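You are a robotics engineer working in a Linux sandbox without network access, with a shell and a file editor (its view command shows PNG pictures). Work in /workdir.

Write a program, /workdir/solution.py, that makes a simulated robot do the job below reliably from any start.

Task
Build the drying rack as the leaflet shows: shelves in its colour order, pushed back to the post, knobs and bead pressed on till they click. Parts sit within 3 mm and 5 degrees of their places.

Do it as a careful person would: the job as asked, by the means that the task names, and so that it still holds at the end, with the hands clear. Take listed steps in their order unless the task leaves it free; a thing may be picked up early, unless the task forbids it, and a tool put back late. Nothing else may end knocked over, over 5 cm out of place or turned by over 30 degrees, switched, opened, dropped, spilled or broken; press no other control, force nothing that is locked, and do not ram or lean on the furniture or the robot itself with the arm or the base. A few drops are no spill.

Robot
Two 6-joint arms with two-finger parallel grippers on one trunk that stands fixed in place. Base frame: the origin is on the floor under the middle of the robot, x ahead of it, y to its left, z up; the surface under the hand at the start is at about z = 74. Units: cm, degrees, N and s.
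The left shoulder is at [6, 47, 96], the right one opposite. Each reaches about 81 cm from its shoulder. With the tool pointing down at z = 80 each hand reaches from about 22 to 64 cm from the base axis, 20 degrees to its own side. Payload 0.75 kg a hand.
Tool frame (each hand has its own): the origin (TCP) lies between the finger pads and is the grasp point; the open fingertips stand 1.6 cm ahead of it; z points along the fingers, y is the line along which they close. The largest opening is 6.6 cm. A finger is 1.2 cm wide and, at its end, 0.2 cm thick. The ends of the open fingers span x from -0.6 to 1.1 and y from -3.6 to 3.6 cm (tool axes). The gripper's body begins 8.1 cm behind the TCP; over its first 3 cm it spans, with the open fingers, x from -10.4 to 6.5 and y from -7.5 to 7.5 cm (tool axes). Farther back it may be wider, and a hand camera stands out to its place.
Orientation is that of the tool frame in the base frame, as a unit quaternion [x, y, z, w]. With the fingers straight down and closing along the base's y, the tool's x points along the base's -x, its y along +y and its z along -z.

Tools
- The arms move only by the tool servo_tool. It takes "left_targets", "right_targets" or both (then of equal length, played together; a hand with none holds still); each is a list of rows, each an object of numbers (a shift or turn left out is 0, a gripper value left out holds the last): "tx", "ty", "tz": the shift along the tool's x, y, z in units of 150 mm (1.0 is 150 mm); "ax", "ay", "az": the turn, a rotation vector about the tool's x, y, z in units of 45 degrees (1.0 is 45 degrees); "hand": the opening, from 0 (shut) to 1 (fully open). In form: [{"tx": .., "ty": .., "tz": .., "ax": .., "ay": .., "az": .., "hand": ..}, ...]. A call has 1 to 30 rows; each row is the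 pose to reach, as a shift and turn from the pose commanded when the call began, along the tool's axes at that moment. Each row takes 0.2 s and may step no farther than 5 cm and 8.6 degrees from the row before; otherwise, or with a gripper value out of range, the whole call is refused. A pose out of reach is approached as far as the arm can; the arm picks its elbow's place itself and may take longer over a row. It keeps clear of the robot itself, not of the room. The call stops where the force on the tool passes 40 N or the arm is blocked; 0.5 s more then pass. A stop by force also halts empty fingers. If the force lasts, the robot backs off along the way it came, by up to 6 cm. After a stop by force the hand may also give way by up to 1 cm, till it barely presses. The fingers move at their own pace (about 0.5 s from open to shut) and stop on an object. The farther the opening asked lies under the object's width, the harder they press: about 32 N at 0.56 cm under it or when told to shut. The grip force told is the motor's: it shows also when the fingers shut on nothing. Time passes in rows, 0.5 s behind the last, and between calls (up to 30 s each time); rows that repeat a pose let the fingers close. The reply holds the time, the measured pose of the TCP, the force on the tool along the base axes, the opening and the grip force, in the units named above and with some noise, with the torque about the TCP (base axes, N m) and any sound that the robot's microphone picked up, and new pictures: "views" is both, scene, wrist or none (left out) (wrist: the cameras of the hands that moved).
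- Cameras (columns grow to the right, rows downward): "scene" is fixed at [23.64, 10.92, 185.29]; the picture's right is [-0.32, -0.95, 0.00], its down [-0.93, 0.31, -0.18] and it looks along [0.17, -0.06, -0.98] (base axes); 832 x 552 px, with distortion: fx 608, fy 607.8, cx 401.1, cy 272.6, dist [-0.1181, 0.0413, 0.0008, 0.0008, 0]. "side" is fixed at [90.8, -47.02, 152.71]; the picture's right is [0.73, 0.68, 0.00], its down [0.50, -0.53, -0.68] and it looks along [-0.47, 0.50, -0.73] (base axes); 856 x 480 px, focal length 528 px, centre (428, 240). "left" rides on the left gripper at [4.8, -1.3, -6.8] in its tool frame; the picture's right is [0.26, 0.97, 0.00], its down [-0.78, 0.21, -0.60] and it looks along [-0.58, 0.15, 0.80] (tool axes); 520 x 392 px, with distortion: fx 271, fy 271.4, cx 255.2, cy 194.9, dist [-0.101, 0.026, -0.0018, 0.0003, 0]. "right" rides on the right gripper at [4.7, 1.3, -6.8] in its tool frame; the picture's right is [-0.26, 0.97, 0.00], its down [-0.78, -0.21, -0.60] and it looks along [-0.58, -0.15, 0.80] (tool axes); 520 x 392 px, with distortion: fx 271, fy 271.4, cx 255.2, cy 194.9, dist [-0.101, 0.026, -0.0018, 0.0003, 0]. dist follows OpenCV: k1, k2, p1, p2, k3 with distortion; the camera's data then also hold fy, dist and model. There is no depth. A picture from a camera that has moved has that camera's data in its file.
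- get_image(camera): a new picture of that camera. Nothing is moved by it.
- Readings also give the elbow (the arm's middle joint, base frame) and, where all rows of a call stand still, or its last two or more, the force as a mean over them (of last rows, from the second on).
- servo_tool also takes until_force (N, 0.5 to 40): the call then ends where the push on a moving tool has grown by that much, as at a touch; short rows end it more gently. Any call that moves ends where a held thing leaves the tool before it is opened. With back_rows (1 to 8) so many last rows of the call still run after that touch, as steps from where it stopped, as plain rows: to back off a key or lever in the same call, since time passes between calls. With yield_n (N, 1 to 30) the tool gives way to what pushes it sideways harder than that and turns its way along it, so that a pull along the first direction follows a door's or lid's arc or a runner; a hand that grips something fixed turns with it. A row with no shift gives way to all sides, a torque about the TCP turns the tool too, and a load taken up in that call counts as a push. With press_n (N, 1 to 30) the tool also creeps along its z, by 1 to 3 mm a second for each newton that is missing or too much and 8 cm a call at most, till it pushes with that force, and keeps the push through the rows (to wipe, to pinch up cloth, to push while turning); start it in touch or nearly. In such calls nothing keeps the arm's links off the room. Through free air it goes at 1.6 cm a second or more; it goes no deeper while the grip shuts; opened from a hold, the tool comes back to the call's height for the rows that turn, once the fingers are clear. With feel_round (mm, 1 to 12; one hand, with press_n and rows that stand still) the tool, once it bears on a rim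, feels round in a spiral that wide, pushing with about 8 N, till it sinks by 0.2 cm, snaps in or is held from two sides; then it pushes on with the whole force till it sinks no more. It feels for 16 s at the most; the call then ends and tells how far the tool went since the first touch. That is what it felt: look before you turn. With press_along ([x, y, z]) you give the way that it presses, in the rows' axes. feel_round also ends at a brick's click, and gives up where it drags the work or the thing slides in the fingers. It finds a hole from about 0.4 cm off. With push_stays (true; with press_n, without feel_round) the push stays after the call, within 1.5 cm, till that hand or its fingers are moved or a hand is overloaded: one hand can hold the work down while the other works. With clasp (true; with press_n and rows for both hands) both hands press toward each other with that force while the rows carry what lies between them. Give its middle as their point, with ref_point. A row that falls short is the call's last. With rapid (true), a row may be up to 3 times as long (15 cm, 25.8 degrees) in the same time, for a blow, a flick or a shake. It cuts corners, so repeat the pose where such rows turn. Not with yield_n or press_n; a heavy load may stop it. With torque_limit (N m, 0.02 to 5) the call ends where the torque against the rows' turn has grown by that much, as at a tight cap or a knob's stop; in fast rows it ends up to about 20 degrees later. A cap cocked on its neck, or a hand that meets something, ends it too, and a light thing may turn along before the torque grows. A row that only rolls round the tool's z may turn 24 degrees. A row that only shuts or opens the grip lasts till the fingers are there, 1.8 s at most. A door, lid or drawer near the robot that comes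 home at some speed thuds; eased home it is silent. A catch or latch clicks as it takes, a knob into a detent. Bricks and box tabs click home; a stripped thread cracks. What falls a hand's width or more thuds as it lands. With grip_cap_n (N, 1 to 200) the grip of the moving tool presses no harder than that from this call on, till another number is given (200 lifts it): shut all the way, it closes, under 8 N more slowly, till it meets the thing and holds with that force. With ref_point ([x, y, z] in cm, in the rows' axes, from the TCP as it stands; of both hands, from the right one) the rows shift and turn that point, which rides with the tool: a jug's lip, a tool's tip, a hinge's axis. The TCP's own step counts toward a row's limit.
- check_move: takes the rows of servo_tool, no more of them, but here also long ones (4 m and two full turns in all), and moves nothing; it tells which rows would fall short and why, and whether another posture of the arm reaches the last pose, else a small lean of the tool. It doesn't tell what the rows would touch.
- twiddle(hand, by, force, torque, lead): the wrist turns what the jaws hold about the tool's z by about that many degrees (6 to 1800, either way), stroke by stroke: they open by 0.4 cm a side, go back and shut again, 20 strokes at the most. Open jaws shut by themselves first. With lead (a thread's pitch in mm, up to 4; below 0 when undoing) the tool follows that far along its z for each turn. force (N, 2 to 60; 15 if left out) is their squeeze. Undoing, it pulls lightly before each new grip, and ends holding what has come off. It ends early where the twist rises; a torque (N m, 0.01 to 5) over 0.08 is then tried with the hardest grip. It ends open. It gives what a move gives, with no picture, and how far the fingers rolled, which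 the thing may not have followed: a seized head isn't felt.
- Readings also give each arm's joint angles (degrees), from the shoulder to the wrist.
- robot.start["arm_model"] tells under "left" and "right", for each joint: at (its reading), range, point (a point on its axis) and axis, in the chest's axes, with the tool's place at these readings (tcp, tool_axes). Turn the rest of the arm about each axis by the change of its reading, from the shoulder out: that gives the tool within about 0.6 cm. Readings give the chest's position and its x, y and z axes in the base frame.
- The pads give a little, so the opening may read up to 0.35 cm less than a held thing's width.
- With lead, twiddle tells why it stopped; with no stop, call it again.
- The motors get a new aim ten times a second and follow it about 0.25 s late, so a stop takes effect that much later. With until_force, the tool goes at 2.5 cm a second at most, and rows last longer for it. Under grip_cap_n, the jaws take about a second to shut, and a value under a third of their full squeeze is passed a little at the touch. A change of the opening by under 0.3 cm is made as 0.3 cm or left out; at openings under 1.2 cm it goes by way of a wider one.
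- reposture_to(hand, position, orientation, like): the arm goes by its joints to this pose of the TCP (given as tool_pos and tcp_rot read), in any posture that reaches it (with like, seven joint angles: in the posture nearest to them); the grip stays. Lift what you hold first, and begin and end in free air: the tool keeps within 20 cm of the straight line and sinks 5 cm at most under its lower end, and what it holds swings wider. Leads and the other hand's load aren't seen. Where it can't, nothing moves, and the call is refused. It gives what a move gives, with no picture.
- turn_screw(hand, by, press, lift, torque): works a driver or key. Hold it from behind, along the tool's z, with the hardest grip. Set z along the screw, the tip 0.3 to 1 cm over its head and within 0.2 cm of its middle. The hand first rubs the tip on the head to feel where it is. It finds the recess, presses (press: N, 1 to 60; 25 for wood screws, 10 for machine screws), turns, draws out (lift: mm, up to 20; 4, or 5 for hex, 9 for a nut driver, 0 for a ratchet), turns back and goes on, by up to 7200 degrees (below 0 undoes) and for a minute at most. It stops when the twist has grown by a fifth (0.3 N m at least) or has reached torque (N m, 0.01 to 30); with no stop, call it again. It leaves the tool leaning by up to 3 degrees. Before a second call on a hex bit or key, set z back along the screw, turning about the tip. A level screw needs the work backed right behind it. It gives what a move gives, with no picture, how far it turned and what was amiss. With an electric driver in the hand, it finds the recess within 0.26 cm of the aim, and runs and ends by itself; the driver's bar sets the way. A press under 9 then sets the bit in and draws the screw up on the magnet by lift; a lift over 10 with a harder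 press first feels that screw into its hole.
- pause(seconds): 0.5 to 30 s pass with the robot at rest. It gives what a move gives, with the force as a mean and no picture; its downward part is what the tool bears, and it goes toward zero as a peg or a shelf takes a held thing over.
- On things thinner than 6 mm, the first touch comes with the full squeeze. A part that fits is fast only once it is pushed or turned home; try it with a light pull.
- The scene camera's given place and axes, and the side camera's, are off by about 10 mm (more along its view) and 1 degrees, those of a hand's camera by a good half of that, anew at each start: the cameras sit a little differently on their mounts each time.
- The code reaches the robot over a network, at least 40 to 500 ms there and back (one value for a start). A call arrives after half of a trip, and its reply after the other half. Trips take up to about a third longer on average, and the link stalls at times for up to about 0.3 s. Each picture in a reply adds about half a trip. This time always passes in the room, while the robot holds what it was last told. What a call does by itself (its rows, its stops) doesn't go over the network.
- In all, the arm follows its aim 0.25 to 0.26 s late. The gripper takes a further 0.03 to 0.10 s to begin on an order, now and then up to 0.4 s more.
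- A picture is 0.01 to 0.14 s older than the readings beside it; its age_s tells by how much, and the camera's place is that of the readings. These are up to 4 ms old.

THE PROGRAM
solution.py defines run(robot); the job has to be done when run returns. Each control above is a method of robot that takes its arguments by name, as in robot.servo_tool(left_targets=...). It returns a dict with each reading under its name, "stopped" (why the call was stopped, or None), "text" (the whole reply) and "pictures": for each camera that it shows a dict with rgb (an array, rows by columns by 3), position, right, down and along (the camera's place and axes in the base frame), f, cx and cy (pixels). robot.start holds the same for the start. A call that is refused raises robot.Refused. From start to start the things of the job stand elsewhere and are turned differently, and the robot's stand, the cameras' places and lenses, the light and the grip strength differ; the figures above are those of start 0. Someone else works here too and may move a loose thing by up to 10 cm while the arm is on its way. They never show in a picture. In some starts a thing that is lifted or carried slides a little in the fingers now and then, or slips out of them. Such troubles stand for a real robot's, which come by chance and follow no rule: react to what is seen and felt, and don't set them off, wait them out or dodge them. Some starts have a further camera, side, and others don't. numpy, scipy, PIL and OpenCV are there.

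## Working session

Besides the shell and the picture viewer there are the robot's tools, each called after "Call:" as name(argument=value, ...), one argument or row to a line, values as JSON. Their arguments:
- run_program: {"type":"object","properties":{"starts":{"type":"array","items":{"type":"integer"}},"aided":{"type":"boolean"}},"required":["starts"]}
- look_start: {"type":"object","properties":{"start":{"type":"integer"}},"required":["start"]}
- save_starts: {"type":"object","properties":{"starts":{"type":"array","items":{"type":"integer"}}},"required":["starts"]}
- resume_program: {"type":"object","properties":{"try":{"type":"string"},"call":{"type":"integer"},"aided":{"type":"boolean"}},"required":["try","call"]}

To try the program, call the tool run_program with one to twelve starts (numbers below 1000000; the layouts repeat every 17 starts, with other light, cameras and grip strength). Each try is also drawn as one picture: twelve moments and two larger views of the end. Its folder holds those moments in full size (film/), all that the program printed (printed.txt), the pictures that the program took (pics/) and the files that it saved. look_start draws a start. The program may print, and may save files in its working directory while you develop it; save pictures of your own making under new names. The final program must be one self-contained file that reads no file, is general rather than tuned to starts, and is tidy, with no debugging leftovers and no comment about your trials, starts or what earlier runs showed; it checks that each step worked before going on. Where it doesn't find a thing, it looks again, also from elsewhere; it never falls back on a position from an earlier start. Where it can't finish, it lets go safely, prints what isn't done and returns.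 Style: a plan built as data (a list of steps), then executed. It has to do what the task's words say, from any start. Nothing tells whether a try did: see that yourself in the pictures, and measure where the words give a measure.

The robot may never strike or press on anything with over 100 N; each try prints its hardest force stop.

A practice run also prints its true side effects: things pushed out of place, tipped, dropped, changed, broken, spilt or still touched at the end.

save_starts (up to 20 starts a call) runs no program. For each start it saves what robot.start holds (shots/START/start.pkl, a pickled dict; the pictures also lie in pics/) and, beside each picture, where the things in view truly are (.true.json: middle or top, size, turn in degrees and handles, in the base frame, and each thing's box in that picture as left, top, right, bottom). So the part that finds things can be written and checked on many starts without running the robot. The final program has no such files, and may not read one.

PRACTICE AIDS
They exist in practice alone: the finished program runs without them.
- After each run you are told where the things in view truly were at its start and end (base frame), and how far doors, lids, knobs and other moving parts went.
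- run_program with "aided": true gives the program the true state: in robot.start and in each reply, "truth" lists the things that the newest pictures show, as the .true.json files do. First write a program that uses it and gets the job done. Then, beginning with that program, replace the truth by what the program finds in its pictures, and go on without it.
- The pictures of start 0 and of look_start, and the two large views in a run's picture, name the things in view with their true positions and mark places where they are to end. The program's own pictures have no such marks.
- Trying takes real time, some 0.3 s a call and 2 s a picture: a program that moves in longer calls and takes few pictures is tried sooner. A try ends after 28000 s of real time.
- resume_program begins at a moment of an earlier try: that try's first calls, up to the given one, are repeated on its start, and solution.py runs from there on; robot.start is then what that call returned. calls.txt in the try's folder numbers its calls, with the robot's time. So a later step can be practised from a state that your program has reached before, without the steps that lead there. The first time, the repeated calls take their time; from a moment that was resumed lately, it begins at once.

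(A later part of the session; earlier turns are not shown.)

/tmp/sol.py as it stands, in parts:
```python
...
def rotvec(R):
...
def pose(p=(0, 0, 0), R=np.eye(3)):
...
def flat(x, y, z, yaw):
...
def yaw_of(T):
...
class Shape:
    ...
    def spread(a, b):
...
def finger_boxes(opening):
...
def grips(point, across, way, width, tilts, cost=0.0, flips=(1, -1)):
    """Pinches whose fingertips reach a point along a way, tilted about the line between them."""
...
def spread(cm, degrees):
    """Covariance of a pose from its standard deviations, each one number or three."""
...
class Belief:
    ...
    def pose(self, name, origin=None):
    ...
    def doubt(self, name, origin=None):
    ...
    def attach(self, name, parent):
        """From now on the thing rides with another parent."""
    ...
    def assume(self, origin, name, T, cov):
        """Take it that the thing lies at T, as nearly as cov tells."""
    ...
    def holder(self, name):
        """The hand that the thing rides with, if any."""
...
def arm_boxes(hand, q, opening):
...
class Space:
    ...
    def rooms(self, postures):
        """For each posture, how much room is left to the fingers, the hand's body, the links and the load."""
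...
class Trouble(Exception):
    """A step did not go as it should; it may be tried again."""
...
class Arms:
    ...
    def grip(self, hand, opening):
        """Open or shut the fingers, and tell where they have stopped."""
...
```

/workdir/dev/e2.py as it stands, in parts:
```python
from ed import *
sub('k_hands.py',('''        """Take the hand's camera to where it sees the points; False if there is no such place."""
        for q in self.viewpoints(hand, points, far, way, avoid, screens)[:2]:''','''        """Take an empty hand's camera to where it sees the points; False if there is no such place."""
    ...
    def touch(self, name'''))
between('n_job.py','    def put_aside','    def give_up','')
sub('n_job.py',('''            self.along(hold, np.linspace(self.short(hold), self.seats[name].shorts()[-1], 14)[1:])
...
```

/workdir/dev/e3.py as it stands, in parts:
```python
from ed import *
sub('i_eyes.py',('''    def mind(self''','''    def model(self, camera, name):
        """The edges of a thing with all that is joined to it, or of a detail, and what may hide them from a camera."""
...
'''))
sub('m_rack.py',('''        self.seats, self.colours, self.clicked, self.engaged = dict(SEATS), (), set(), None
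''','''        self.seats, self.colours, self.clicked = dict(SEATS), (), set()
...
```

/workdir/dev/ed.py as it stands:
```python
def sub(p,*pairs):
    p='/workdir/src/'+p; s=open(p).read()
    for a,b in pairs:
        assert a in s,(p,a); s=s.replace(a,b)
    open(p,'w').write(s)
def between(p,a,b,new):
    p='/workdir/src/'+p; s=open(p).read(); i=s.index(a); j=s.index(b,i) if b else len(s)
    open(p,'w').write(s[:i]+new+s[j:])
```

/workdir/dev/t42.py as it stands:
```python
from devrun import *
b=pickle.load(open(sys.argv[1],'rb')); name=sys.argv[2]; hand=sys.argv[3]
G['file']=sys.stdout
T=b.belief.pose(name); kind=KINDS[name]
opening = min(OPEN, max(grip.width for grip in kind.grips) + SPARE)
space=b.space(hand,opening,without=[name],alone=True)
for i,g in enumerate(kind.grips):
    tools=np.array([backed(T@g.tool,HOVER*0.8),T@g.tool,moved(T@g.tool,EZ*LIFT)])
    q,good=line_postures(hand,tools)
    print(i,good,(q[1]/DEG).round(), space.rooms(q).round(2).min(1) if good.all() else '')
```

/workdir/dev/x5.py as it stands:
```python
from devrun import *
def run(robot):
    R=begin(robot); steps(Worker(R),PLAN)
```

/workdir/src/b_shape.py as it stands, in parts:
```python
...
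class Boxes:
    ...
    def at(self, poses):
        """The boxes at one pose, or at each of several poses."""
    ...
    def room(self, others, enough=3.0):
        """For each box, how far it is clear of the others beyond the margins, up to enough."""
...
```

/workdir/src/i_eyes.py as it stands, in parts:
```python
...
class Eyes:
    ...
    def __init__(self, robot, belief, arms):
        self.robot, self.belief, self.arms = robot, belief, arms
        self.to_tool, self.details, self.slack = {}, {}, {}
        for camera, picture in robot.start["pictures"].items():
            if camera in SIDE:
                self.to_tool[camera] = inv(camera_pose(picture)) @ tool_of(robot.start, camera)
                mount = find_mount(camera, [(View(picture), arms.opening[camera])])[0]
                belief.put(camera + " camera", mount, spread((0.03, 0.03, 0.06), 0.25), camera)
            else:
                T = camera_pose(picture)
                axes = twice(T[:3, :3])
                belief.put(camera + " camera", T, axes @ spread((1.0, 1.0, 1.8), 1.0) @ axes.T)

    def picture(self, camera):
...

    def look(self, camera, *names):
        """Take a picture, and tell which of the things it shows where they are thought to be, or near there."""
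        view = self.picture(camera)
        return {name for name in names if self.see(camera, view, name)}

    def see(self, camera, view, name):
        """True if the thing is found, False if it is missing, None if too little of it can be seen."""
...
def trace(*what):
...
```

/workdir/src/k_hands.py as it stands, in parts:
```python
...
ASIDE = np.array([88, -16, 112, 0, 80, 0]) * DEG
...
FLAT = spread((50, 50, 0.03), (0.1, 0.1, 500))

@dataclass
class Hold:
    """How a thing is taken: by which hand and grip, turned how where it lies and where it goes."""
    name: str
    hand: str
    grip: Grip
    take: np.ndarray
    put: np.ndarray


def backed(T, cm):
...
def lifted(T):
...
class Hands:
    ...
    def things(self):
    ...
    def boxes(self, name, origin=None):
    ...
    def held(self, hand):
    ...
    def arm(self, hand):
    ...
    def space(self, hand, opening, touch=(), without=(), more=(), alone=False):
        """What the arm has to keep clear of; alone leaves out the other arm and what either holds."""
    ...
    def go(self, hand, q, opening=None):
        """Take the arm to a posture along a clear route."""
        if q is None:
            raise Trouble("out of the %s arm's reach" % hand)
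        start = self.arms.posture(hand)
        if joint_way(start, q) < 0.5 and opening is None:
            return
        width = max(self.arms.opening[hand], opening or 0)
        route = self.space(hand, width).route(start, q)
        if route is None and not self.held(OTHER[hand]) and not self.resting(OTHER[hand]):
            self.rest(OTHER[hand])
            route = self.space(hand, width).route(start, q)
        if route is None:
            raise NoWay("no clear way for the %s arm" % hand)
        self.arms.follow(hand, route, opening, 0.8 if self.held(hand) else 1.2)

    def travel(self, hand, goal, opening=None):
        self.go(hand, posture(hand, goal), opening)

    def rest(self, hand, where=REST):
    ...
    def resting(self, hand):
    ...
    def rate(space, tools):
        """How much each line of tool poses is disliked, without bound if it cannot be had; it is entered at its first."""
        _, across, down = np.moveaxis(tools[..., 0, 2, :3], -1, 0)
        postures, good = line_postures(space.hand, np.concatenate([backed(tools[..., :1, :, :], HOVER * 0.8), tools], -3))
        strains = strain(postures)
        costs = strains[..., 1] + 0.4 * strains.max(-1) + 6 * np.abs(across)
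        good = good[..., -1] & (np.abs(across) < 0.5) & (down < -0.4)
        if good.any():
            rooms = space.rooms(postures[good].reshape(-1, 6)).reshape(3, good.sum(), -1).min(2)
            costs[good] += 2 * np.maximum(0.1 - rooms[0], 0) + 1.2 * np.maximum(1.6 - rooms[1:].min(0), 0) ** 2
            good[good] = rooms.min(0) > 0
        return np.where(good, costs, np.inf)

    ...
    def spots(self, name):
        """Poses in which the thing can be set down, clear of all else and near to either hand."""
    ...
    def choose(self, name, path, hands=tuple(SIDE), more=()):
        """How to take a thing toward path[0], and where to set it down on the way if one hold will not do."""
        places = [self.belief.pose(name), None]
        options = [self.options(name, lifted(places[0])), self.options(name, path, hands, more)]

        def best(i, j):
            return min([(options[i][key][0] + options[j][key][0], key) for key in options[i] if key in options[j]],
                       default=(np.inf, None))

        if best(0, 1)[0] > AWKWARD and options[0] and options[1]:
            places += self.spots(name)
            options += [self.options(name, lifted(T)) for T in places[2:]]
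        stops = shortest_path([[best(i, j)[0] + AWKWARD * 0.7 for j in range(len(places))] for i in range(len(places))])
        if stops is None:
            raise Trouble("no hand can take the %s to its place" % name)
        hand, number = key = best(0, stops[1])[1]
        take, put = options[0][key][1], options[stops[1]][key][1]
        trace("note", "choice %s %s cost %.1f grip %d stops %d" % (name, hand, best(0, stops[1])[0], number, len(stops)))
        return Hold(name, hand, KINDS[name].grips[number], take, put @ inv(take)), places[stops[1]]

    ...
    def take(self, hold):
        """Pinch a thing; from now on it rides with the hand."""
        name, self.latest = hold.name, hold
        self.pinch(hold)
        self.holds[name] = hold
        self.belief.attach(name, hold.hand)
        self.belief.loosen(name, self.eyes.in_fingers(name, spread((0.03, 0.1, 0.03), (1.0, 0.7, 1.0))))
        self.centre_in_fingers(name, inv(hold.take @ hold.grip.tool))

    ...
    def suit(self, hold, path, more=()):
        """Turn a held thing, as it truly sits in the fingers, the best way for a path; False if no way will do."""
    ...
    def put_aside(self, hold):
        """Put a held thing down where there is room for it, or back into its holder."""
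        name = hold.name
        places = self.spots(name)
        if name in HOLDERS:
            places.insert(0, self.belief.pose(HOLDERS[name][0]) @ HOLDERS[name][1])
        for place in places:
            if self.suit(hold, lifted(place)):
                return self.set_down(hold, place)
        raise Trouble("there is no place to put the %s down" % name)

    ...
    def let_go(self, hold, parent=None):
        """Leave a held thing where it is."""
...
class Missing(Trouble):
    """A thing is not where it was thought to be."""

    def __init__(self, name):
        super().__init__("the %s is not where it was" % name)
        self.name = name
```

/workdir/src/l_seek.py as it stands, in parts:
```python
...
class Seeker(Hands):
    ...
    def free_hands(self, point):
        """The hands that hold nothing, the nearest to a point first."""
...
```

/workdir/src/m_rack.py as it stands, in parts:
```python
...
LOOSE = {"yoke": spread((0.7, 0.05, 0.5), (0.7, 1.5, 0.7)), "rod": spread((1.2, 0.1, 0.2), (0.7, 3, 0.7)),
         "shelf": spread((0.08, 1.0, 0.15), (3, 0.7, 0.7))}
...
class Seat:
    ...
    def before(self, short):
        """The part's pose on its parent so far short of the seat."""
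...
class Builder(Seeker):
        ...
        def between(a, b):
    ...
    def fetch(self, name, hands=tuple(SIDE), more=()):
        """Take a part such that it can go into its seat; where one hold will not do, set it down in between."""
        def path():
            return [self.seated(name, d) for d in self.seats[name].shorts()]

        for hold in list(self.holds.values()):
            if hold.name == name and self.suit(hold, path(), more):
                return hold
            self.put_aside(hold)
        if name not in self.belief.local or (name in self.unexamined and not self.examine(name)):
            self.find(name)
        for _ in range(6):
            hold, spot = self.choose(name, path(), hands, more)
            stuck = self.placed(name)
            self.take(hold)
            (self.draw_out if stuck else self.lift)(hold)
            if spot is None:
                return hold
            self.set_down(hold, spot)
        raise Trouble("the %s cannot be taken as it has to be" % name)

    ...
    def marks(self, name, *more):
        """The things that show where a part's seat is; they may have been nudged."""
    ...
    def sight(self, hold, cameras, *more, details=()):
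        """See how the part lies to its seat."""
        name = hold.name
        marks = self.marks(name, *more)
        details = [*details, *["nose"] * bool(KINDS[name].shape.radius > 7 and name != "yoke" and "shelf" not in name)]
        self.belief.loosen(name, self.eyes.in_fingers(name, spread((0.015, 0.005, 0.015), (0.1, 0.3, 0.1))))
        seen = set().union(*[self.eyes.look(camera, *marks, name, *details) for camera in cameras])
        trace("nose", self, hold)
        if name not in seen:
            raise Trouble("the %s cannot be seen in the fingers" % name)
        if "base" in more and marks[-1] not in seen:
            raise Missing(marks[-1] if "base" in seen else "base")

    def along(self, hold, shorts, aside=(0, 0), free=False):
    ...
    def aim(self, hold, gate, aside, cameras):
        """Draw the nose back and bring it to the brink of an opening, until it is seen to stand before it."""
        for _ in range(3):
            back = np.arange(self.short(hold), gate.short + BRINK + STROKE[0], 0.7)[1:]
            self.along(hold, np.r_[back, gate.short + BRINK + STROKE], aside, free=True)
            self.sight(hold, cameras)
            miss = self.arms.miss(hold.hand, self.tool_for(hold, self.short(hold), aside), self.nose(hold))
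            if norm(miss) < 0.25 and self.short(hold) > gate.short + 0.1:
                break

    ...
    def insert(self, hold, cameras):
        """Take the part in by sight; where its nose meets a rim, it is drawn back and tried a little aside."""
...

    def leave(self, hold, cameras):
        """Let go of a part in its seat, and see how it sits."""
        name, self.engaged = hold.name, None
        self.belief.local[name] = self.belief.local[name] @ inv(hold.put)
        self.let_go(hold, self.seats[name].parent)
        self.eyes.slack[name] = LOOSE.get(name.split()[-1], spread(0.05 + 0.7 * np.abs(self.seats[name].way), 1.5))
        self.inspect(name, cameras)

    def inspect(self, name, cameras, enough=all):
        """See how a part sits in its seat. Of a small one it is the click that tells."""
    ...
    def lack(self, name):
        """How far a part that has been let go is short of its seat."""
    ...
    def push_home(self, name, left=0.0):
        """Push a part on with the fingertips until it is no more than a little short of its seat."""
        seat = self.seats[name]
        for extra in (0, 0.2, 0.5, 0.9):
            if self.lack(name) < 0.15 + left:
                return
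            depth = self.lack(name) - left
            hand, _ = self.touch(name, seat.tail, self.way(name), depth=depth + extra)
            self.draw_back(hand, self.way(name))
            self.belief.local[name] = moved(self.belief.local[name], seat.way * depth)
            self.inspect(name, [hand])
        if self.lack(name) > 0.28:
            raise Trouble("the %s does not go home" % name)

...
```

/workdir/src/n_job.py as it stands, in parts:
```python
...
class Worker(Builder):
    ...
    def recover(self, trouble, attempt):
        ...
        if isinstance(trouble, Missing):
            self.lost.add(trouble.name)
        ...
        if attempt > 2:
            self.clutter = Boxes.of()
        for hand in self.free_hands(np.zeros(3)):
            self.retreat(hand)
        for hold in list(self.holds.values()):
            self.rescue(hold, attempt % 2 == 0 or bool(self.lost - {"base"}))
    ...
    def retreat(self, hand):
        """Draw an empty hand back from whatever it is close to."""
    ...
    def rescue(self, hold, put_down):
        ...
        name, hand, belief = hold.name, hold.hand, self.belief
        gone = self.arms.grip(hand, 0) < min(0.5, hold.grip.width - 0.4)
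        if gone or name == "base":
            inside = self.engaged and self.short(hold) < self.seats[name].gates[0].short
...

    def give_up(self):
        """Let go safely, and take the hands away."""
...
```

```bash
cd /workdir && cat >> dev/t42.py <<'EOF'
g=kind.grips[4]
for TT in (T,flat(*T[:3,3],yaw_of(T))):
  F=finger_boxes(opening).at(TT@g.tool)
  for n in b.things():
    if n!=name:
        r=F.room(b.boxes(n)).min()
        if r<1: print(n,r,b.belief.pose(n)[:3,3],rotvec(b.belief.pose(n)[:3,:3])/DEG, b.belief.pose(n)[2,:3]/DEG)
print(np.sqrt(np.diag(b.belief.doubt('right board')))*U)
EOF
python dev/t42.py runs/034_start73/ck_408_green_shelf.pkl "green shelf" right | tail -5; sed -n 1,212p src/b_shape.py
```

```text
34 [ True  True  True] [ 26.  31. 117. -40.  52. -38.] [-0.19  2.5   3.  ]
35 [ True  True  True] [ 25.  31. 117. -40.  52. 141.] [-0.16  2.75  3.  ]
right board -0.11175501816533037 [ 44.63 -37.15  74.03] [ -1.15  -1.79 -90.31] [ 1.87  0.41 57.26]
right board -0.060003270503389605 [ 44.63 -37.15  74.03] [ -1.15  -1.79 -90.31] [ 1.87  0.41 57.26]
[0.63 0.25 0.15 0.95 1.33 0.94]
# ------------------------------------------------------------------ shapes

EDGE_STEP = 0.12


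class Solid:
    """A convex body, given by its corners."""

    def __init__(self, corners, smooth=False):
        self.corners = np.asarray(corners, float)
        hull = ConvexHull(self.corners)
        planes = hull.equations[np.unique(hull.equations.round(4), axis=0, return_index=True)[1]]
        self.normals, self.offsets = planes[:, :3], planes[:, 3]
        self.centre = self.corners.mean(0)
        self.radius = np.linalg.norm(self.corners - self.centre, axis=1).max()
        self.smooth = smooth

    def depth(self, points):
        """How far points lie outside the nearest face plane; below 0 inside."""
        return (points @ self.normals.T + self.offsets).max(-1)

    def lines(self):
        """The pairs of corners that bound its sharp edges."""
        on = np.abs(self.corners @ self.normals.T + self.offsets) < 2e-3
        count = len(self.corners)
        for i in range(count if not self.smooth else 0):
            for j in range(i):
                shared = self.normals[on[i] & on[j]]
                if len(shared) > 1 and (shared @ shared.T).min() < 0.9:
                    yield self.corners[i], self.corners[j]

    def blocks(self, eye, points, margin):
        """Which of the sight lines from the eye to the points pass through it."""
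        at_eye = self.normals @ eye + self.offsets - margin
        rate = (points - eye) @ self.normals.T
        rate = np.where(np.abs(rate) < 1e-9, 1e-9, rate)
        t = -at_eye / rate
        enter = np.where(rate < 0, t, 0).max(1)
        leave = np.where(rate > 0, t, 1).min(1)
        return np.maximum(enter, 0) < np.minimum(leave, 1)


def box(x0, x1, y0, y1, z0, z1):
    return Solid([(x, y, z) for x in (x0, x1) for y in (y0, y1) for z in (z0, z1)])


def drum(radius, z0, z1, x=0.0, y=0.0, bevel=0.0):
    """A cylinder along z, with bevelled rims."""
    rings = [(radius - bevel, z0), (radius, z0 + bevel), (radius, z1 - bevel), (radius - bevel, z1)]
    solid = Solid([(x, y, z) + r * heading(a * DEG) for r, z in rings for a in range(0, 360, 30)], True)
    solid.drum = (radius, z0, z1, np.array([x, y, 0.0]), bevel)
    return solid


def circle(radius):
    """Outward directions and tangents of points spread round a circle about z."""
    a = np.linspace(0, 2 * np.pi, int(2 * np.pi * radius / EDGE_STEP * 1.5 + 0.37), endpoint=False)
    return np.c_[np.cos(a), np.sin(a), 0 * a], np.c_[-np.sin(a), np.cos(a), 0 * a]


class Shape:
    """A rigid thing: its convex bodies, and points along the edges that pictures show."""

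    def __init__(self, solids, rims=(), lines=(), blank=()):
        self.solids = list(solids) + list(blank)
        points, tangents = [np.zeros((0, 3))], [np.zeros((0, 3))]
        for a, b in [line for s in solids for line in s.lines()]:
            p, t = self.spread(a, b)
            keep = self.is_edge(p, t[0])
            points.append(p[keep])
            tangents.append(t[keep])
        for a, b in lines:
            p, t = self.spread(np.array(a, float), np.array(b, float))
            points.append(p)
            tangents.append(t)
        for centre, axis, radius in rims:
            T, (out, along) = frame(centre, axis, EY), circle(radius)
            points.append(apply(T, out * radius))
            tangents.append(along @ T[:3, :3].T)
        self.drums = [s.drum for s in solids if s.smooth]
        self.points, self.tangents = np.concatenate(points), np.concatenate(tangents)
        self.corners = np.concatenate([s.corners for s in self.solids])
        self.centre = (self.corners.min(0) + self.corners.max(0)) / 2
        self.radius = np.linalg.norm(self.corners - self.centre, axis=1).max()

    @staticmethod
    def spread(a, b):
        n = max(1, int(norm(b - a) / EDGE_STEP + 0.37))
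        return a + (b - a) * ((np.arange(n) + 0.5) / n)[:, None], np.tile(unit(b - a), (n, 1))

    def is_edge(self, points, tangent):
        """False where a line lies inside the thing or within one of its faces."""
        u = unit(np.cross(tangent, [0.31, 0.53, 0.79]))
        a = (np.arange(16) * np.pi / 8)[:, None]
        ring = points[:, None] + 0.03 * (np.cos(a) * u + np.sin(a) * np.cross(tangent, u))
        inside = (self.depth(ring) < 3e-3).sum(1)
        return (inside < 8) | ((inside > 10) & (inside < 16))

    def depth(self, points):
        return np.min([s.depth(points) for s in self.solids], axis=0)

    def outline(self, eye):
        """Edge points and their tangents, with the outlines of cylinders as the eye sees them."""
        points, tangents = [self.points], [self.tangents]
        for r, z0, z1, axis, bevel in self.drums:
            d, (out, along) = eye - axis, circle(r)
            for way in (-1, 1) if norm(d[:2]) > r * 1.05 else ():
                foot = axis + r * heading(math.atan2(d[1], d[0]) + way * math.acos(r / norm(d[:2])))
                p, t = self.spread(foot + EZ * (z0 + bevel), foot + EZ * (z1 - bevel))
                points.append(p)
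                tangents.append(t)
            for z, way in ((z0, -1), (z1, 1)):
                inner, outer = out * (r - bevel) + EZ * z, out * r + EZ * (z - way * bevel)
                end, flank = way * (d[2] - z) > 0, np.sum((d - outer) * out, 1) > 0
                slope = np.sum((d - inner) * (out + way * EZ), 1) > 0
                for ring, keep in ((inner, slope != end), (outer, slope != flank)):
                    points.append(axis + ring[keep])
                    tangents.append(along[keep])
        return np.concatenate(points), np.concatenate(tangents)

    def hides(self, eye, points, margin):
        """Which points it hides from the eye, all in its own frame."""
        hidden = np.zeros(len(points), bool)
        way = points - eye
        length = np.linalg.norm(way, axis=1)
        for s in self.solids:
            along = np.clip(way @ (s.centre - eye) / length, 0, length)
            near = np.linalg.norm(eye + way * (along / length)[:, None] - s.centre, axis=1) < s.radius + margin + 0.1
            near &= ~hidden
            if near.any():
                hidden[near] = s.blocks(eye, points[near], margin)
        return hidden


class Group:
    """Shapes that are joined, each with its pose; only edges within reach of the middle count."""

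    def __init__(self, members, middle=(0, 0, 0), reach=np.inf):
        self.members, self.middle, self.reach = members, middle, reach

    def outline(self, eye):
        found = [(T, *shape.outline(apply(inv(T), eye))) for shape, T in self.members]
        points = np.concatenate([apply(T, points) for T, points, _ in found])
        near = (np.abs(points - self.middle) < self.reach).all(1)
        return points[near], np.concatenate([tangents @ T[:3, :3].T for T, _, tangents in found])[near]

    def hides(self, eye, points, margin):
        return np.any([shape.hides(apply(inv(T), eye), apply(inv(T), points), margin)
                       for shape, T in self.members], axis=0)


class Boxes:
    """A set of boxes, each with its own axes and a margin to be kept around it."""

    def __init__(self, centres, axes, halves, margins):
        self.centres, self.axes, self.halves, self.margins = centres, axes, halves, margins

    @staticmethod
    def of(*spans, margin=0.0):
        """Boxes along the axes, each given as x0, x1, y0, y1, z0, z1."""
        spans = np.array(spans, float).reshape(-1, 3, 2)
        return Boxes(spans.mean(2), np.tile(np.eye(3), (len(spans), 1, 1)),
                     np.abs(spans[..., 1] - spans[..., 0]) / 2, np.full(len(spans), margin))

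    @staticmethod
    def join(sets):
        sets = [Boxes.of()] + list(sets)
        return Boxes(*[np.concatenate([getattr(s, key) for s in sets])
                       for key in ("centres", "axes", "halves", "margins")])

    def __getitem__(self, index):
        return Boxes(self.centres[index], self.axes[index], self.halves[index], self.margins[index])

    def at(self, poses):
        """The boxes at one pose, or at each of several poses."""
        poses = np.reshape(poses, (-1, 4, 4))
        centres = self.centres @ poses[:, :3, :3].transpose(0, 2, 1) + poses[:, None, :3, 3]
        axes = poses[:, None, :3, :3] @ self.axes
        return Boxes(centres.reshape(-1, 3), axes.reshape(-1, 3, 3),
                     np.tile(self.halves, (len(poses), 1)), np.tile(self.margins, len(poses)))

    def room(self, others, enough=3.0):
        """For each box, how far it is clear of the others beyond the margins, up to enough."""
        result = np.full(len(self.centres), enough)
        if not len(others.centres) or not len(result):
            return result
        local = (self.centres[None] - others.centres[:, None]) @ others.axes
        far = np.linalg.norm(np.maximum(np.abs(local) - others.halves[:, None], 0), axis=2)
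        reach = np.linalg.norm(self.halves, axis=1) + self.margins + enough
        j, i = np.nonzero(far < reach + others.margins[:, None])
        a, b, t = others.halves[j], self.halves[i], local[j, i]
        R = others.axes[j].transpose(0, 2, 1) @ self.axes[i]
        size = np.abs(R)
        faces = np.maximum((np.abs(t) - a - np.einsum("nij,nj->ni", size, b)).max(1, initial=-99),
                           (np.abs(np.einsum("ni,nij->nj", t, R)) - b
                            - np.einsum("ni,nij->nj", a, size)).max(1, initial=-99))
        p, q = [1, 2, 0], [2, 0, 1]
        edges = (np.abs(t[:, q, None] * R[:, p] - t[:, p, None] * R[:, q])
                 - a[:, p, None] * size[:, q] - a[:, q, None] * size[:, p]
                 - b[:, None, p] * size[:, :, q] - b[:, None, q] * size[:, :, p])
        sine = np.sqrt(np.maximum(1 - R * R, 1e-9))
        edges = np.where(sine > 0.02, edges / sine, -99).max((1, 2), initial=-99)
        np.minimum.at(result, i, np.maximum(faces, edges) - self.margins[i] - others.margins[j])
        return result

    def hides(self, eye, points, margin=0.0):
        """Which of the points lie behind a box as seen from the eye."""
        start = (eye - self.centres)[:, None] @ self.axes
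        way = (points - eye) @ self.axes
        way = np.where(np.abs(way) < 1e-9, 1e-9, way)
        ends = np.array([(side * (self.halves[:, None] + margin) - start) / way for side in (-1, 1)])
        return (np.maximum(ends.min(0).max(2), 0) < np.minimum(ends.max(0).min(2), 1)).any(0)
```

```bash
cd /workdir && cp -r src src_bak_034 && cd dev && python - <<'EOF'
from ed import *
sub('i_eyes.py',
('''    def look(self, camera, *names):
        """Take a picture, and tell which of the things it shows where they are thought to be, or near there."""
        view = self.picture(camera)
        return {name for name in names if self.see(camera, view, name)}
''','''    def verdicts(self, camera, *names):
        """Take a picture, and tell for each thing what is seen of it."""
        view = self.picture(camera)
        return {name: self.see(camera, view, name) for name in names}

    def look(self, camera, *names):
        """Take a picture, and tell which of the things it shows where they are thought to be, or near there."""
        return {name for name, seen in self.verdicts(camera, *names).items() if seen}
'''),
('''        self.to_tool, self.details, self.slack = {}, {}, {}
''','''        self.to_tool, self.details = {}, {}
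        self.slack = {board: spread((0.5, 0.5, 0.03), (0.1, 0.1, 2)) for board in BOARDS}
'''))
sub('m_rack.py',
('''        seen = set().union(*[self.eyes.look(camera, *marks, name, *details) for camera in cameras])
        trace("nose", self, hold)
        if name not in seen:
            raise Trouble("the %s cannot be seen in the fingers" % name)
        if "base" in more and marks[-1] not in seen:
            raise Missing(marks[-1] if "base" in seen else "base")
''','''        looks = [self.eyes.verdicts(camera, *marks, name, *details) for camera in cameras]
        trace("nose", self, hold)
        if not any(look[name] for look in looks):
            raise Trouble("the %s cannot be seen in the fingers" % name)
        gone = [mark for mark in marks if {look[mark] for look in looks} - {None} == {False}]
        if more and marks[-1] in gone:
            raise Missing(gone[0])
'''))
sub('k_hands.py',
('''    take: np.ndarray
    put: np.ndarray
''','''    take: np.ndarray
    put: np.ndarray
    origin: np.ndarray = None
'''),
('''            costs[good] += 2 * np.maximum(0.1 - rooms[0], 0) + 1.2 * np.maximum(1.6 - rooms[1:].min(0), 0) ** 2
            good[good] = rooms.min(0) > 0
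''','''            fingers, body = rooms[0], rooms[1:].min(0)
            costs[good] += 2 * np.maximum(0.1 - fingers, 0) + 12 * np.maximum(-fingers, 0) + 1.2 * np.maximum(1.6 - body, 0) ** 2
            good[good] = (fingers > -0.35) & (body > 0)
'''),
('''            raise Trouble("no hand can take the %s to its place" % name)
''','''            raise Missing(name, "cannot be taken to its place as it lies")
'''),
('''        self.holds[name] = hold
        self.belief.attach(name, hold.hand)
''','''        self.holds[name] = hold
        hold.origin = None if self.belief.parent[name] else self.belief.pose(name)
        self.belief.attach(name, hold.hand)
'''),
('''        """Put a held thing down where there is room for it, or back into its holder."""
        name = hold.name
        places = self.spots(name)
        if name in HOLDERS:
            places.insert(0, self.belief.pose(HOLDERS[name][0]) @ HOLDERS[name][1])
        for place in places:
            if self.suit(hold, lifted(place)):
''','''        """Put a held thing back where it was or into its holder, or else where there is room for it."""
        name = hold.name
        home = self.belief.pose(HOLDERS[name][0]) @ HOLDERS[name][1] if name in HOLDERS else None
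        for place in (hold.origin, home, *self.spots(name)):
            if place is not None and self.suit(hold, lifted(place)):
'''),
('''    def __init__(self, name):
        super().__init__("the %s is not where it was" % name)
''','''    def __init__(self, name, how="is not where it was"):
        super().__init__("the %s %s" % (name, how))
'''))
EOF
cat >> devrun.py <<'EOF'
_resume=resume
def resume(robot):
    b,s=_resume(robot)
    for n in BOARDS:
        if n not in b.eyes.slack:
            b.eyes.slack[n]=spread((0.5, 0.5, 0.03), (0.1, 0.1, 2)); T=b.belief.pose(n); b.belief.assume(None,n,flat(*T[:2,3],TABLE,yaw_of(T)),FLAT)
    return b,s
EOF
cd .. && python dev/t41.py runs/034_start73/ck_408_green_shelf.pkl "green shelf" | head -2 | cut -c1-600; cat solution.py; cat dev/build.py; cat dev/lg.sh; cat dev/summ.py
```

```text
[ 40.54 -50.54  74.6 ] [   0.8    -0.54 -175.89] base [45.41 -8.95 76.18] [  -0.05   -0.13 -114.68]
take {('right', 0): np.float64(2.2), ('right', 1): np.float64(2.5), ('right', 2): np.float64(2.0), ('right', 3): np.float64(2.2), ('right', 4): np.float64(1.8), ('right', 5): np.float64(1.9), ('right', 6): np.float64(1.5), ('right', 7): np.float64(1.5), ('right', 8): np.float64(1.7), ('right', 9): np.float64(1.6), ('right', 10): np.float64(1.9), ('right', 11): np.float64(1.7), ('right', 12): np.float64(2.0), ('right', 13): np.float64(1.8), ('right', 14): np.float64(2.4), ('right', 15): np.float64(2.1), ('right', 16): np.float64(2.8), ('right', 17): np.float64(2.4), ('right', 18): np.float64(2.
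import sys; sys.path.insert(0,'/workdir/dev')
from x5 import run
"""Join the sources into one file, without the tracing."""
import glob,re,ast,sys
parts=[open('/workdir/src/_head.py').read()]+[open(f).read() for f in sorted(glob.glob('/workdir/src/[a-y]_*.py'))]
s='\n\n\n'.join(p.strip('\n') for p in parts)+'\n'
s=s.replace('\n\n\ndef trace(*what):\n    pass','')
s=''.join(l for l in s.splitlines(True) if not re.match(r'\s*trace\(',l))
assert 'trace' not in s, [l for l in s.split('\n') if 'trace' in l]
ast.parse(s); open(sys.argv[1] if len(sys.argv)>1 else '/workdir/solution.py','w').write(s); print(len(s.split('\n')),'lines')
# usage: lg.sh run step-regex next-regex [grep -v pattern]
awk "/STEP $2/{f=1;next} /STEP /{f=0} f" /workdir/runs/$1/log.txt | grep -v "${3:- see }" | sed "s/ sd \[.*//; s/  */ /g; s/\[ /[/g; s/ \]/]/g; s/'//g; s/[()]//g; s/, / /g" | cut -c1-${W:-150}
import sys,re
for d in sys.argv[1:]:
    out=[]; cur=None
    for l in open(d+'/log.txt'):
        if ' STEP ' in l:
            cur=dict(name=l.split('STEP ')[1].strip(),n=int(l[:4]),t=float(l[5:12]),peck=0,wig=0,poke=0,grip=0,notes=[],N=None,end=0); out.append(cur)
        if cur is None: continue
        try: cur['end']=float(l[5:12])
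        except ValueError: pass
        cur['peck']+='note peck' in l; cur['wig']+='wiggled' in l; cur['poke']+='miss poke' in l; cur['grip']+='note grip' in l
        if '  press ' in l: cur['N']=l.split('press ')[1].split()[0]
        if 'heard' in l: cur['notes'].append(re.findall("heard': '([^']*)",l)[0])
        if 'stopped in' in l: cur['notes'].append('STOP')
        if 'TROUBLE' in l: cur['notes'].append('T:'+l.split('TROUBLE ')[1].strip()[:50])
    sh=lambda n:n.replace(' panel','P').replace(' shelf','S').replace(' knob','K').replace('left','L').replace('right','R')
    print(d.split('/')[-1],'; '.join('%s@%d %ds'%(sh(c['name']),c['n'],c['end']-c['t'])+''.join(' %s%d'%(k[:2] if k!='wig' else 'w',c[k]) for k in('grip','peck','wig','poke') if c[k]>(k in('grip','peck')))+(' N'+c['N'] if c['N'] else '')+(' '+','.join(c['notes']) if c['notes'] else '') for c in out))
```

```bash
cd /workdir && printf "import sys; sys.path.insert(0,'/workdir/dev')\nfrom y2 import run\n" > solution.py
```

```text
(no output)
```

Call:
resume_program(
  try="034_start73",
  call=408,
)

```text
start 73: the program ran to its end; ended at 726 s after 94 calls; force stops 0; side effects: none; picture: runs/035_start73/film.png
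truly, at the start (base frame, cm): rack base middle [46.0, -8.6, 75.0], turned -116.0 degrees; side panel middle [53.6, 32.9, 85.4], turned -88.0 degrees; side panel middle [54.0, -49.1, 85.4], turned 90.0 degrees; stop post middle [50.8, 9.2, 82.1], turned -88.0 degrees; yoke middle [56.8, -35.0, 76.0], turned -90.0 degrees; handle rod middle [57.1, 17.8, 76.1], turned 2.0 degrees; slatted shelf middle [37.4, 13.1, 75.5], turned -88.0 degrees; slatted shelf middle [40.1, -48.3, 75.5], turned -176.0 degrees; slatted shelf middle [37.3, 31.8, 75.5], turned -95.0 degrees; slatted shelf middle [37.2, -29.7, 75.5], turned -90.0 degrees; end bead middle [50.2, -25.5, 75.7], turned -180.0 degrees; shelf knob middle [51.5, 26.5, 75.5], turned 163.0 degrees; shelf knob middle [55.0, -22.8, 75.5], turned -125.0 degrees; shelf knob middle [67.2, 24.3, 74.9], turned -119.0 degrees; shelf knob middle [53.3, -54.0, 74.9], turned 22.0 degrees; rack board middle [44.0, -37.0, 75.1], turned -90.0 degrees
truly, at the end (base frame, cm): rack base middle [46.3, -10.8, 75.0], turned -104.0 degrees; side panel middle [46.9, -5.1, 85.1], turned -104.0 degrees; side panel middle [44.2, -16.1, 85.1], turned 76.0 degrees; stop post middle [51.8, -12.2, 81.7], turned 20.0 degrees; yoke middle [45.6, -10.6, 91.4], turned 76.0 degrees; handle rod middle [45.7, -10.3, 94.1], turned 166.0 degrees; slatted shelf middle [43.3, -10.0, 78.1], turned -104.0 degrees; slatted shelf middle [43.0, -10.0, 81.6], turned -104.0 degrees; slatted shelf middle [37.3, 31.8, 75.5], turned -95.0 degrees; slatted shelf middle [37.4, -29.7, 75.5], turned -90.0 degrees; end bead middle [43.7, -18.2, 94.1], turned 166.0 degrees; shelf knob middle [36.9, -8.4, 79.0], turned -76.0 degrees; shelf knob middle [36.6, -8.4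, 82.5], turned -174.0 degrees; shelf knob middle [67.2, 24.3, 74.9], turned -119.0 degrees; shelf knob middle [53.3, -54.0, 74.9], turned 22.0 degrees; rack board middle [43.9, 20.6, 75.1], turned -88.0 degrees
press knob 2 on: the green knob cannot be seen in the fingers
press knob 2 on: the green shelf is not where it was
press knob 2 on: the move was hindered: row 2 (row 2: the arm would meet the other arm; short by 0.9 cm and 0.0 degrees)
press knob 2 on: the move was hindered: row 1 (row 1: the arm would meet the other arm; short by 0.5 cm and 0.0 degrees)
press knob 2 on: the move was hindered: row 1 (row 1: the arm would meet the other arm; short by 0.6 cm and 0.0 degrees)
press knob 2 on: the move was hindered: row 1 (row 1: the arm would meet the other arm; short by 0.6 cm and 0.0 degrees)
press knob 2 on: the move was hindered: row 1 (row 1: the arm would meet the other arm; short by 0.5 cm and 0.0 degrees)
press knob 2 on: the move was hindered: row 1 (row 1: the arm would meet the other arm; short by 0.6 cm and 0.0 degrees)
while letting go: the move was hindered: stopped in row 8 (right hand): the arm was blocked; the commanded pose is now the measured one
failed press knob 2 on
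```

```bash
cd /workdir; python dev/summ.py runs/035_*; W=170 bash dev/lg.sh 035_start73 "green knob" XXX | head -120
```

```text
035_start73 greenS@408 49s; greenK@444 76s N10 snap,T:the green knob cannot be seen in the fingers,T:the green shelf is not where it was,T:the move was hindered: row 2 (row 2: the arm would,T:the move was hindered: row 1 (row 1: the arm would,T:the move was hindered: row 1 (row 1: the arm would,T:the move was hindered: row 1 (row 1: the arm would,T:the move was hindered: row 1 (row 1: the arm would,T:the move was hindered: row 1 (row 1: the arm would,STOP
 446 646.3 see right right board sup 0.90 n 84 far 16 sur 3 [-0.08 0.18 0.09 -0.19 -0.24 0.15]
 446 646.3 note fits [0.86 0.68 0.68 0.84 0.84 0.82 0.81 0.75 0.75 0.75 0.71 0.62 0.61 0.64 0.66 0.64 0.62 0.64 0.7]
 446 646.3 hole green knob 1.10 slant 0.93
 446 646.3 see right green knob sup 0.86 n 64 far 16 sur 4 [-0. -0.17 0.19 0.31 -0.1 1.82]
 446 646.3 note lie 0 lead 0.15 slant 0.93
 446 646.3 note choice green knob right cost 0.3 grip 5 stops 2
 448 650.9 see right green knob sup 0.79 n 81 far 12 sur 7 [-0.01 0.13 -0.06 -0.77 -0.01 -0.08]
 451 655.0 miss take [-0.11 0.04 0.03]
 452 656.0 note grip green knob 1.98 for 2.10 force 32.8
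 454 657.8 see right green knob sup 0.89 n 66 far 8 sur 5 [0.02 0.11 -0.08 -1.17 0.37 0.4]
 458 671.7 see right base sup 0.54 n 261 far 16 sur 1 [0.01 0.02 0.08 -0.33 0.04 0.16]
 458 671.7 see right green shelf sup 0.74 n 416 far 15 sur 1 [0.01 -0.06 0.06 -0.11 0.02 -0.28]
 458 671.7 see right green knob sup 0.61 n 67 far 8 sur 2 [0. 0.01 -0.05 -0.07 -0.27 -0.39]
 458 671.7 see right mouth sup 0.85 n 178 far 11 sur 2 [0.01 0.05 -0.02 -0.1 0.03 0.06]
 459 671.7 see left base sup 0.54 n 321 far 33 sur 2 [0.01 0.11 -0.04 -0.51 0.11 -0.15]
 459 671.7 see left green shelf sup 0.60 n 234 far 32 sur 1 [-0. 0.01 0.01 -0.3 -0.03 -0.16]
 459 671.7 see left mouth sup 0.69 n 66 far 28 sur 4 [0.01 0. -0.09 0.01 0.09 -0.05]
 459 671.7 nose 2.84 [-0.09 -0.02 0.] [0.63 -0.28 0.29] [-4.2 -8.5 0.4] lean 0.07
 459 671.7 note peck green knob 1.0 [0. 0.] mouth [0. 0.02 0.01]
 461 675.5 see right green shelf sup 0.72 n 395 far 14 sur 0 [-0.01 -0.03 0.04 0.18 -0.01 -0.1]
 461 675.5 see right green knob sup 0.66 n 67 far 8 sur 3 [-0.01 0. -0.06 -0.3 0.13 0.15]
 462 675.5 see left green shelf sup 0.58 n 199 far 31 sur 0 [-0.01 0.01 0.03 -0.18 0. 0.03]
 462 675.5 see left green knob sup 0.29 n 14 far 27 sur 28 [-0.24 -0.05 0.05 -0.01 0.29 0.07]
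 462 675.5 nose 1.61 [0.12 0.46 -0.] [0.8 0.28 -0.57] [-0.6 0.5 2.8] lean 0.08
 464 679.1 see right green shelf sup 0.71 n 365 far 15 sur 0 [0.01 -0.03 0.03 0.08 -0.02 -0.08]
 464 679.1 see right green knob sup 0.65 n 68 far 8 sur 2 [0.01 0.01 -0.05 -0.06 -0.01 -0.02]
 465 679.1 see left green shelf sup 0.58 n 166 far 31 sur 0 [-0. 0.01 0.01 -0.21 -0.1 -0.07]
 465 679.1 nose 1.61 [-0.04 -0.09 0.] [-0.13 -0.01 0.04] [0.9 1.7 2.4] lean 0.08
 466 681.7 nose 0.57 [-0.05 -0.04 0.] [-0.09 -0.09 0.28] [-0.7 0.3 2.3] lean 0.08
 467 681.7 see right green shelf sup 0.68 n 360 far 15 sur 3 [-0.01 -0. -0.03 0.03 -0.41 0.39]
 467 681.7 see right green knob sup 0.70 n 68 far 8 sur 1 [0.01 0.01 -0.05 -0.6 0.1 0.08]
 468 681.7 see left green shelf sup 0.57 n 100 far 30 sur 5 [-0.04 0. -0.05 -0.39 -0.43 -0.53]
 468 681.7 see left green knob sup 0.42 n 14 far 28 sur 8 [-0.22 0.05 0.04 0.03 0.04 0.04]
 468 681.7 nose 0.47 [0.03 -0.05 0.] [0.48 -0.1 0.81] [-0.7 0.3 2.3] lean 0.07
 469 683.9 press 2 sunk 0.45 right [-0.16 -0.11 -0.45 -0.27 0.51 -0.12] [-3.4 -6.0 0.6]
 470 685.4 press 4 sunk 0.86 right [-0.13 0.06 -0.41 -0.06 0.1  0.15] [-1.1 0.4 6.1]
 471 686.8 press 6 sunk 1.15 right [-0.19 0.09 -0.29 0.  -0.03 0.28] [-5.3 -7.0 9.5]
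 472 688.2 press 8 sunk 1.36 right [-0.25 0.14 -0.21 0.25 0.02 0.3] [-1.1 6.6 15.6]
 473 689.7 ! servo_tool None {heard: snap}
 473 689.7 press 10 sunk 1.47 right [-0.26 0.18 -0.11 0.47 -0.04 0.33] [-2.5 3.2 16.4]
 475 691.9 see right green shelf sup 0.54 n 330 far 14 sur 108 [-0.03 0.13 -0.76 -5.43 -0.66 0.83]
 475 691.9 see right green knob sup 0.56 n 31 far 9 sur 46 [-0.04 0.11 0.15 -1.25 0.63 0.69]
 476 691.9 see left green shelf sup 0.58 n 75 far 30 sur 9 [-0.05 0.04 -0.33 1.41 0.55 0.36]
 476 691.9 nose -0.53 [0.11 -0.05 0.] [-5.42 1.19 1.92] [-1.3 -1.8 -4.0] lean -0.43
 476 691.9 TROUBLE the green knob cannot be seen in the fingers
 480 696.5 see right green knob sup 0.41 n 81 far 8 sur 3 [-0.01 0.03 -0.52 -11.65 3.81 3.19]
 481 702.3 ! servo_tool None {the right wrist leant on something up to 5 N: }
 482 702.3 see left green shelf sup 0.33 n 203 far 17 sur 135 [-0.58 0. 0.76 8.78 2.86 4.26]
 482 702.3 TROUBLE the green shelf is not where it was
 484 704.6 ! servo_tool None {left hand out of reach approached as far as the arm can: row 2 row 2: the arm would meet the other arm; short by 0.9 cm and 0.0 degrees}
 484 704.6 TROUBLE the move was hindered: row 2 row 2: the arm would meet the other arm; short by 0.9 cm and 0.0 degrees
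 486 706.3 ! servo_tool None {left hand out of reach approached as far as the arm can: row 1 row 1: the arm would meet the other arm; short by 0.5 cm and 0.0 degrees}
 486 706.3 TROUBLE the move was hindered: row 1 row 1: the arm would meet the other arm; short by 0.5 cm and 0.0 degrees
 488 707.9 ! servo_tool None {left hand out of reach approached as far as the arm can: row 1 row 1: the arm would meet the other arm; short by 0.6 cm and 0.0 degrees}
 488 707.9 TROUBLE the move was hindered: row 1 row 1: the arm would meet the other arm; short by 0.6 cm and 0.0 degrees
 490 709.6 ! servo_tool None {left hand out of reach approached as far as the arm can: row 1 row 1: the arm would meet the other arm; short by 0.6 cm and 0.0 degrees}
 490 709.6 TROUBLE the move was hindered: row 1 row 1: the arm would meet the other arm; short by 0.6 cm and 0.0 degrees
 492 711.2 ! servo_tool None {left hand out of reach approached as far as the arm can: row 1 row 1: the arm would meet the other arm; short by 0.5 cm and 0.0 degrees}
 492 711.2 TROUBLE the move was hindered: row 1 row 1: the arm would meet the other arm; short by 0.5 cm and 0.0 degrees
 494 712.9 ! servo_tool None {left hand out of reach approached as far as the arm can: row 1 row 1: the arm would meet the other arm; short by 0.6 cm and 0.0 degrees}
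 494 712.9 TROUBLE the move was hindered: row 1 row 1: the arm would meet the other arm; short by 0.6 cm and 0.0 degrees
 494 712.9 GIVE UP
 496 713.8 see right green knob sup 0.41 n 80 far 8 sur 2 [0.04 -0.07 0.08 8.59 -0.8 -0.04]
 497 716.9 ! servo_tool stopped in row 8 right hand: the arm was blocked; the commanded pose is now the measured one {}
```

View /workdir/runs/035_start73/film.png

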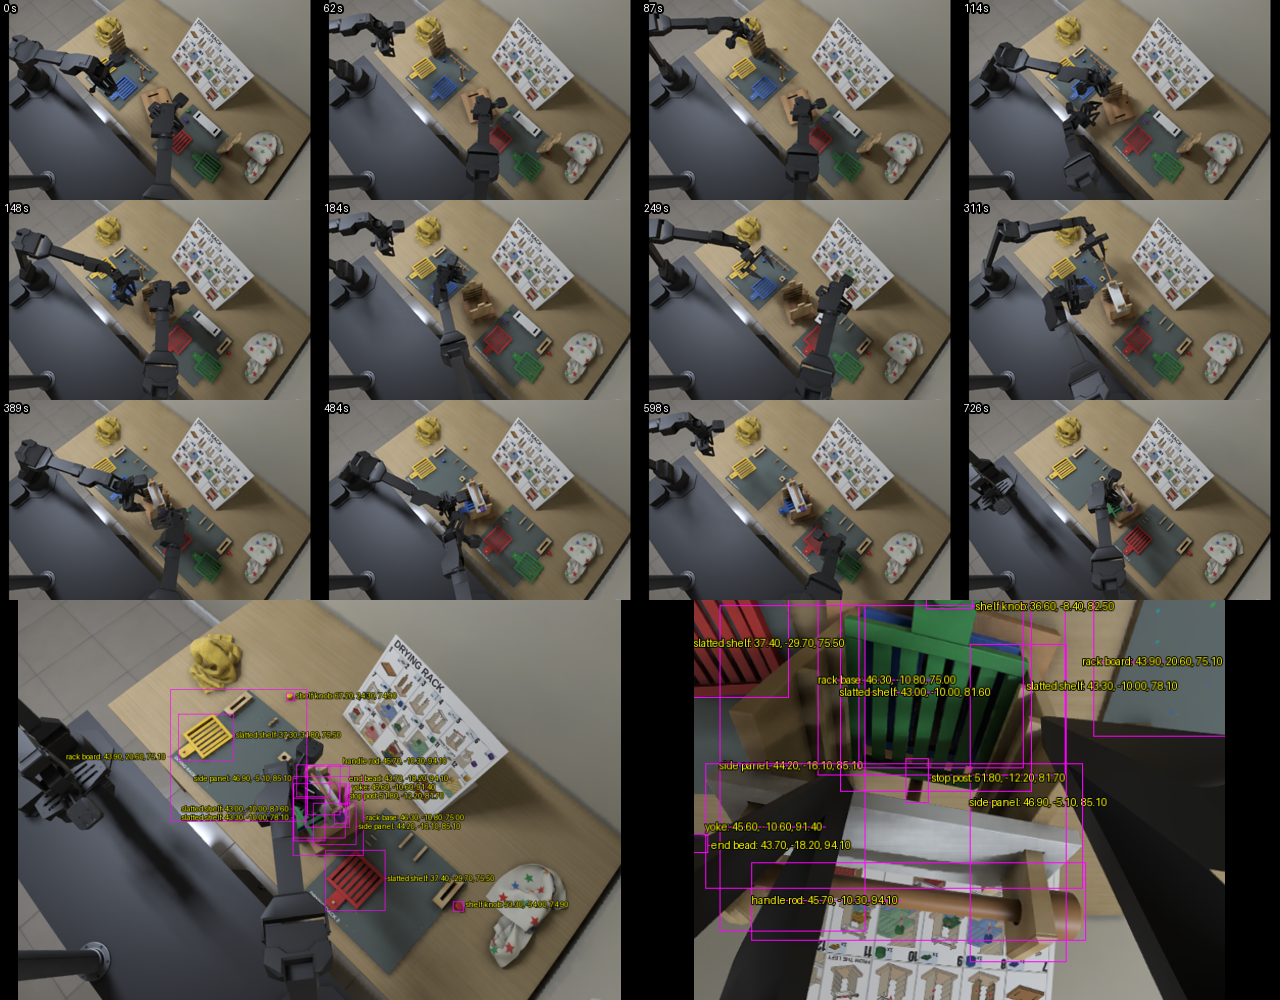

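```bash
cd /workdir && grep -l "meet the other\|leant" runs/03[0-4]*/log.txt | head; grep -h "meet the other\|leant" runs/03[0-4]*/log.txt | cut -c1-160 | head; cd dev && python - <<'EOF'
from ed import *
sub('m_rack.py',
('''    def leave(self, hold, cameras):
        """Let go of a part in its seat, and see how it sits."""
        name, self.engaged = hold.name, None
        self.belief.local[name] = self.belief.local[name] @ inv(hold.put)
        self.let_go(hold, self.seats[name].parent)
        self.eyes.slack[name] = LOOSE.get(name.split()[-1], spread(0.05 + 0.7 * np.abs(self.seats[name].way), 1.5))
        self.inspect(name, cameras)
''','''    def leave(self, hold, cameras, pressed=False):
        """Let go of a part in its seat, and see how it sits. Under a pressed part the seat has given way, and comes back."""
        name, seat, belief, self.engaged = hold.name, self.seats[hold.name], self.belief, None
        belief.local[name] = belief.pose(seat.parent, hold.hand) @ seat.before(0.15) if pressed else belief.local[name] @ inv(hold.put)
        self.eyes.slack[name] = LOOSE.get(name.split()[-1], spread(0.05 + 0.7 * np.abs(seat.way), 1.5))
        self.let_go(hold, seat.parent)
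        self.inspect(name, cameras)
'''),
('''            self.sight(hold, cameras)
            self.leave(hold, cameras)
            self.inspect(shelf, cameras)
''','''            self.leave(hold, cameras, True)
            self.inspect(shelf, cameras)
'''),
('''            depth = self.lack(name) - left
            hand, _ =''','''            for hold in list(self.holds.values()):
                self.put_aside(hold)
            depth = self.lack(name) - left
            hand, _ ='''))
sub('k_hands.py',
('''        width = max(self.arms.opening[hand], opening or 0)
        route = self.space(hand, width).route(start, q)
        if route is None and not self.held(OTHER[hand]) and not self.resting(OTHER[hand]):
            self.rest(OTHER[hand])
            route = self.space(hand, width).route(start, q)
''','''        width = max(self.arms.opening[hand], opening or 0)

        def plan():
            apart = arm_boxes(hand, q, width).room(self.arm(OTHER[hand])).min() > 0.8
            return self.space(hand, width).route(start, q) if apart else None

        route = plan()
        if route is None and not self.held(OTHER[hand]) and not self.resting(OTHER[hand]):
            self.rest(OTHER[hand])
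            route = plan()
'''))
sub('n_job.py',
('''        for hand in self.free_hands(np.zeros(3)):
            self.retreat(hand)
''','''        for hand in self.free_hands(np.zeros(3)):
            self.venture(self.retreat, hand)
'''),
('''        gone = self.arms.grip(hand, 0) < min(0.5, hold.grip.width - 0.4)
''','''        if name in self.clicked:
            return self.leave(hold, [hand], True)
        gone = self.arms.grip(hand, 0) < min(0.5, hold.grip.width - 0.4)
'''))
between('n_job.py','    def give_up','\n\n@dataclass','''    @staticmethod
    def venture(action, *arguments):
        """Do something that can be done without."""
        try:
            action(*arguments)
        except Trouble as trouble:
            print("while getting clear: %s" % trouble)

    def give_up(self):
        """Let go safely, and take the hands away."""
        for hold in list(self.holds.values()):
            self.venture(self.rescue, hold, True)
        for hand in self.free_hands(np.zeros(3)):
            self.venture(self.retreat, hand)
            self.venture(self.rest, hand, ASIDE)
''')
EOF
cd ..; W=170 bash dev/lg.sh 035_start73 "green shelf"
```

```text
 408 591.5 note choice green shelf right cost 0.3 grip 10 stops 2
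 413 601.9 miss take [-0.04 -0.06 -0.01]
 414 603.4 note grip green shelf 3.30 for 3.38 force 33.1
 419 616.0 nose 14.41 [0.34 -0. 5.31] [1.2 -0.62 0.05] [-1.5 -7.2 0.8] lean 0.00
 422 617.8 nose 12.55 [0.21 -0. 1.31] [0.69 -0.62 -0.01] [0.9 2.8 2.3] lean 0.00
 422 617.8 note peck green shelf 11.4 [0. 0.08] mouth [-0.04 0.02 -0.]
 425 620.9 nose 11.97 [-0.11 -0. 0.14] [-0.21 0.51 0.49] [0.4 3.2 1.2] lean 0.00
 426 624.3 nose 10.23 [0.05 -0. 0.19] [-0.04 0.43 -0.23] [1.1 3.1 1.7] lean 0.00
 428 624.3 nose 10.19 [0.04 -0. 0.23] [0.11 0.34 -0.05] [1.1 3.1 1.7] lean 0.00
 429 627.5 nose 7.64 [0.04 -0. 0.1] [-0.11 0.41 -0.17] [0.2 2.4 2.0] lean 0.00
 431 627.5 nose 7.57 [0.04 -0. 0.14] [0.07 0.24 -0.08] [0.2 2.4 2.0] lean 0.00
 432 630.8 nose 4.06 [0.01 -0. 0.13] [-0.42 0.82 0.21] [0.7 2.4 1.8] lean 0.00
 434 630.8 nose 4.13 [-0.09 -0. 0.35] [-0.06 0.96 0.09] [0.7 2.4 1.8] lean 0.00
 435 634.1 nose 1.07 [-0.08 -0. -0.02] [-0.06 0.21 -0.02] [-3.3 -4.8 1.1] lean 0.00
 437 634.1 nose 1.00 [-0.05 -0. 0.01] [-0.11 0.1 0.04] [-3.3 -4.8 1.1] lean 0.00
 438 636.9 nose 0.07 [0.1 0. -0.15] [-0.62 0.57 0.42] [2.5 6.4 0.8] lean 0.00
 440 636.9 nose 0.05 [0.1 -0. -0.05] [-0.22 0.51 0.35] [2.5 6.4 0.8] lean 0.00
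 444 640.7 seat green shelf [0.08 -0.03 -0.05 -0.38 0.14 0.36]
```

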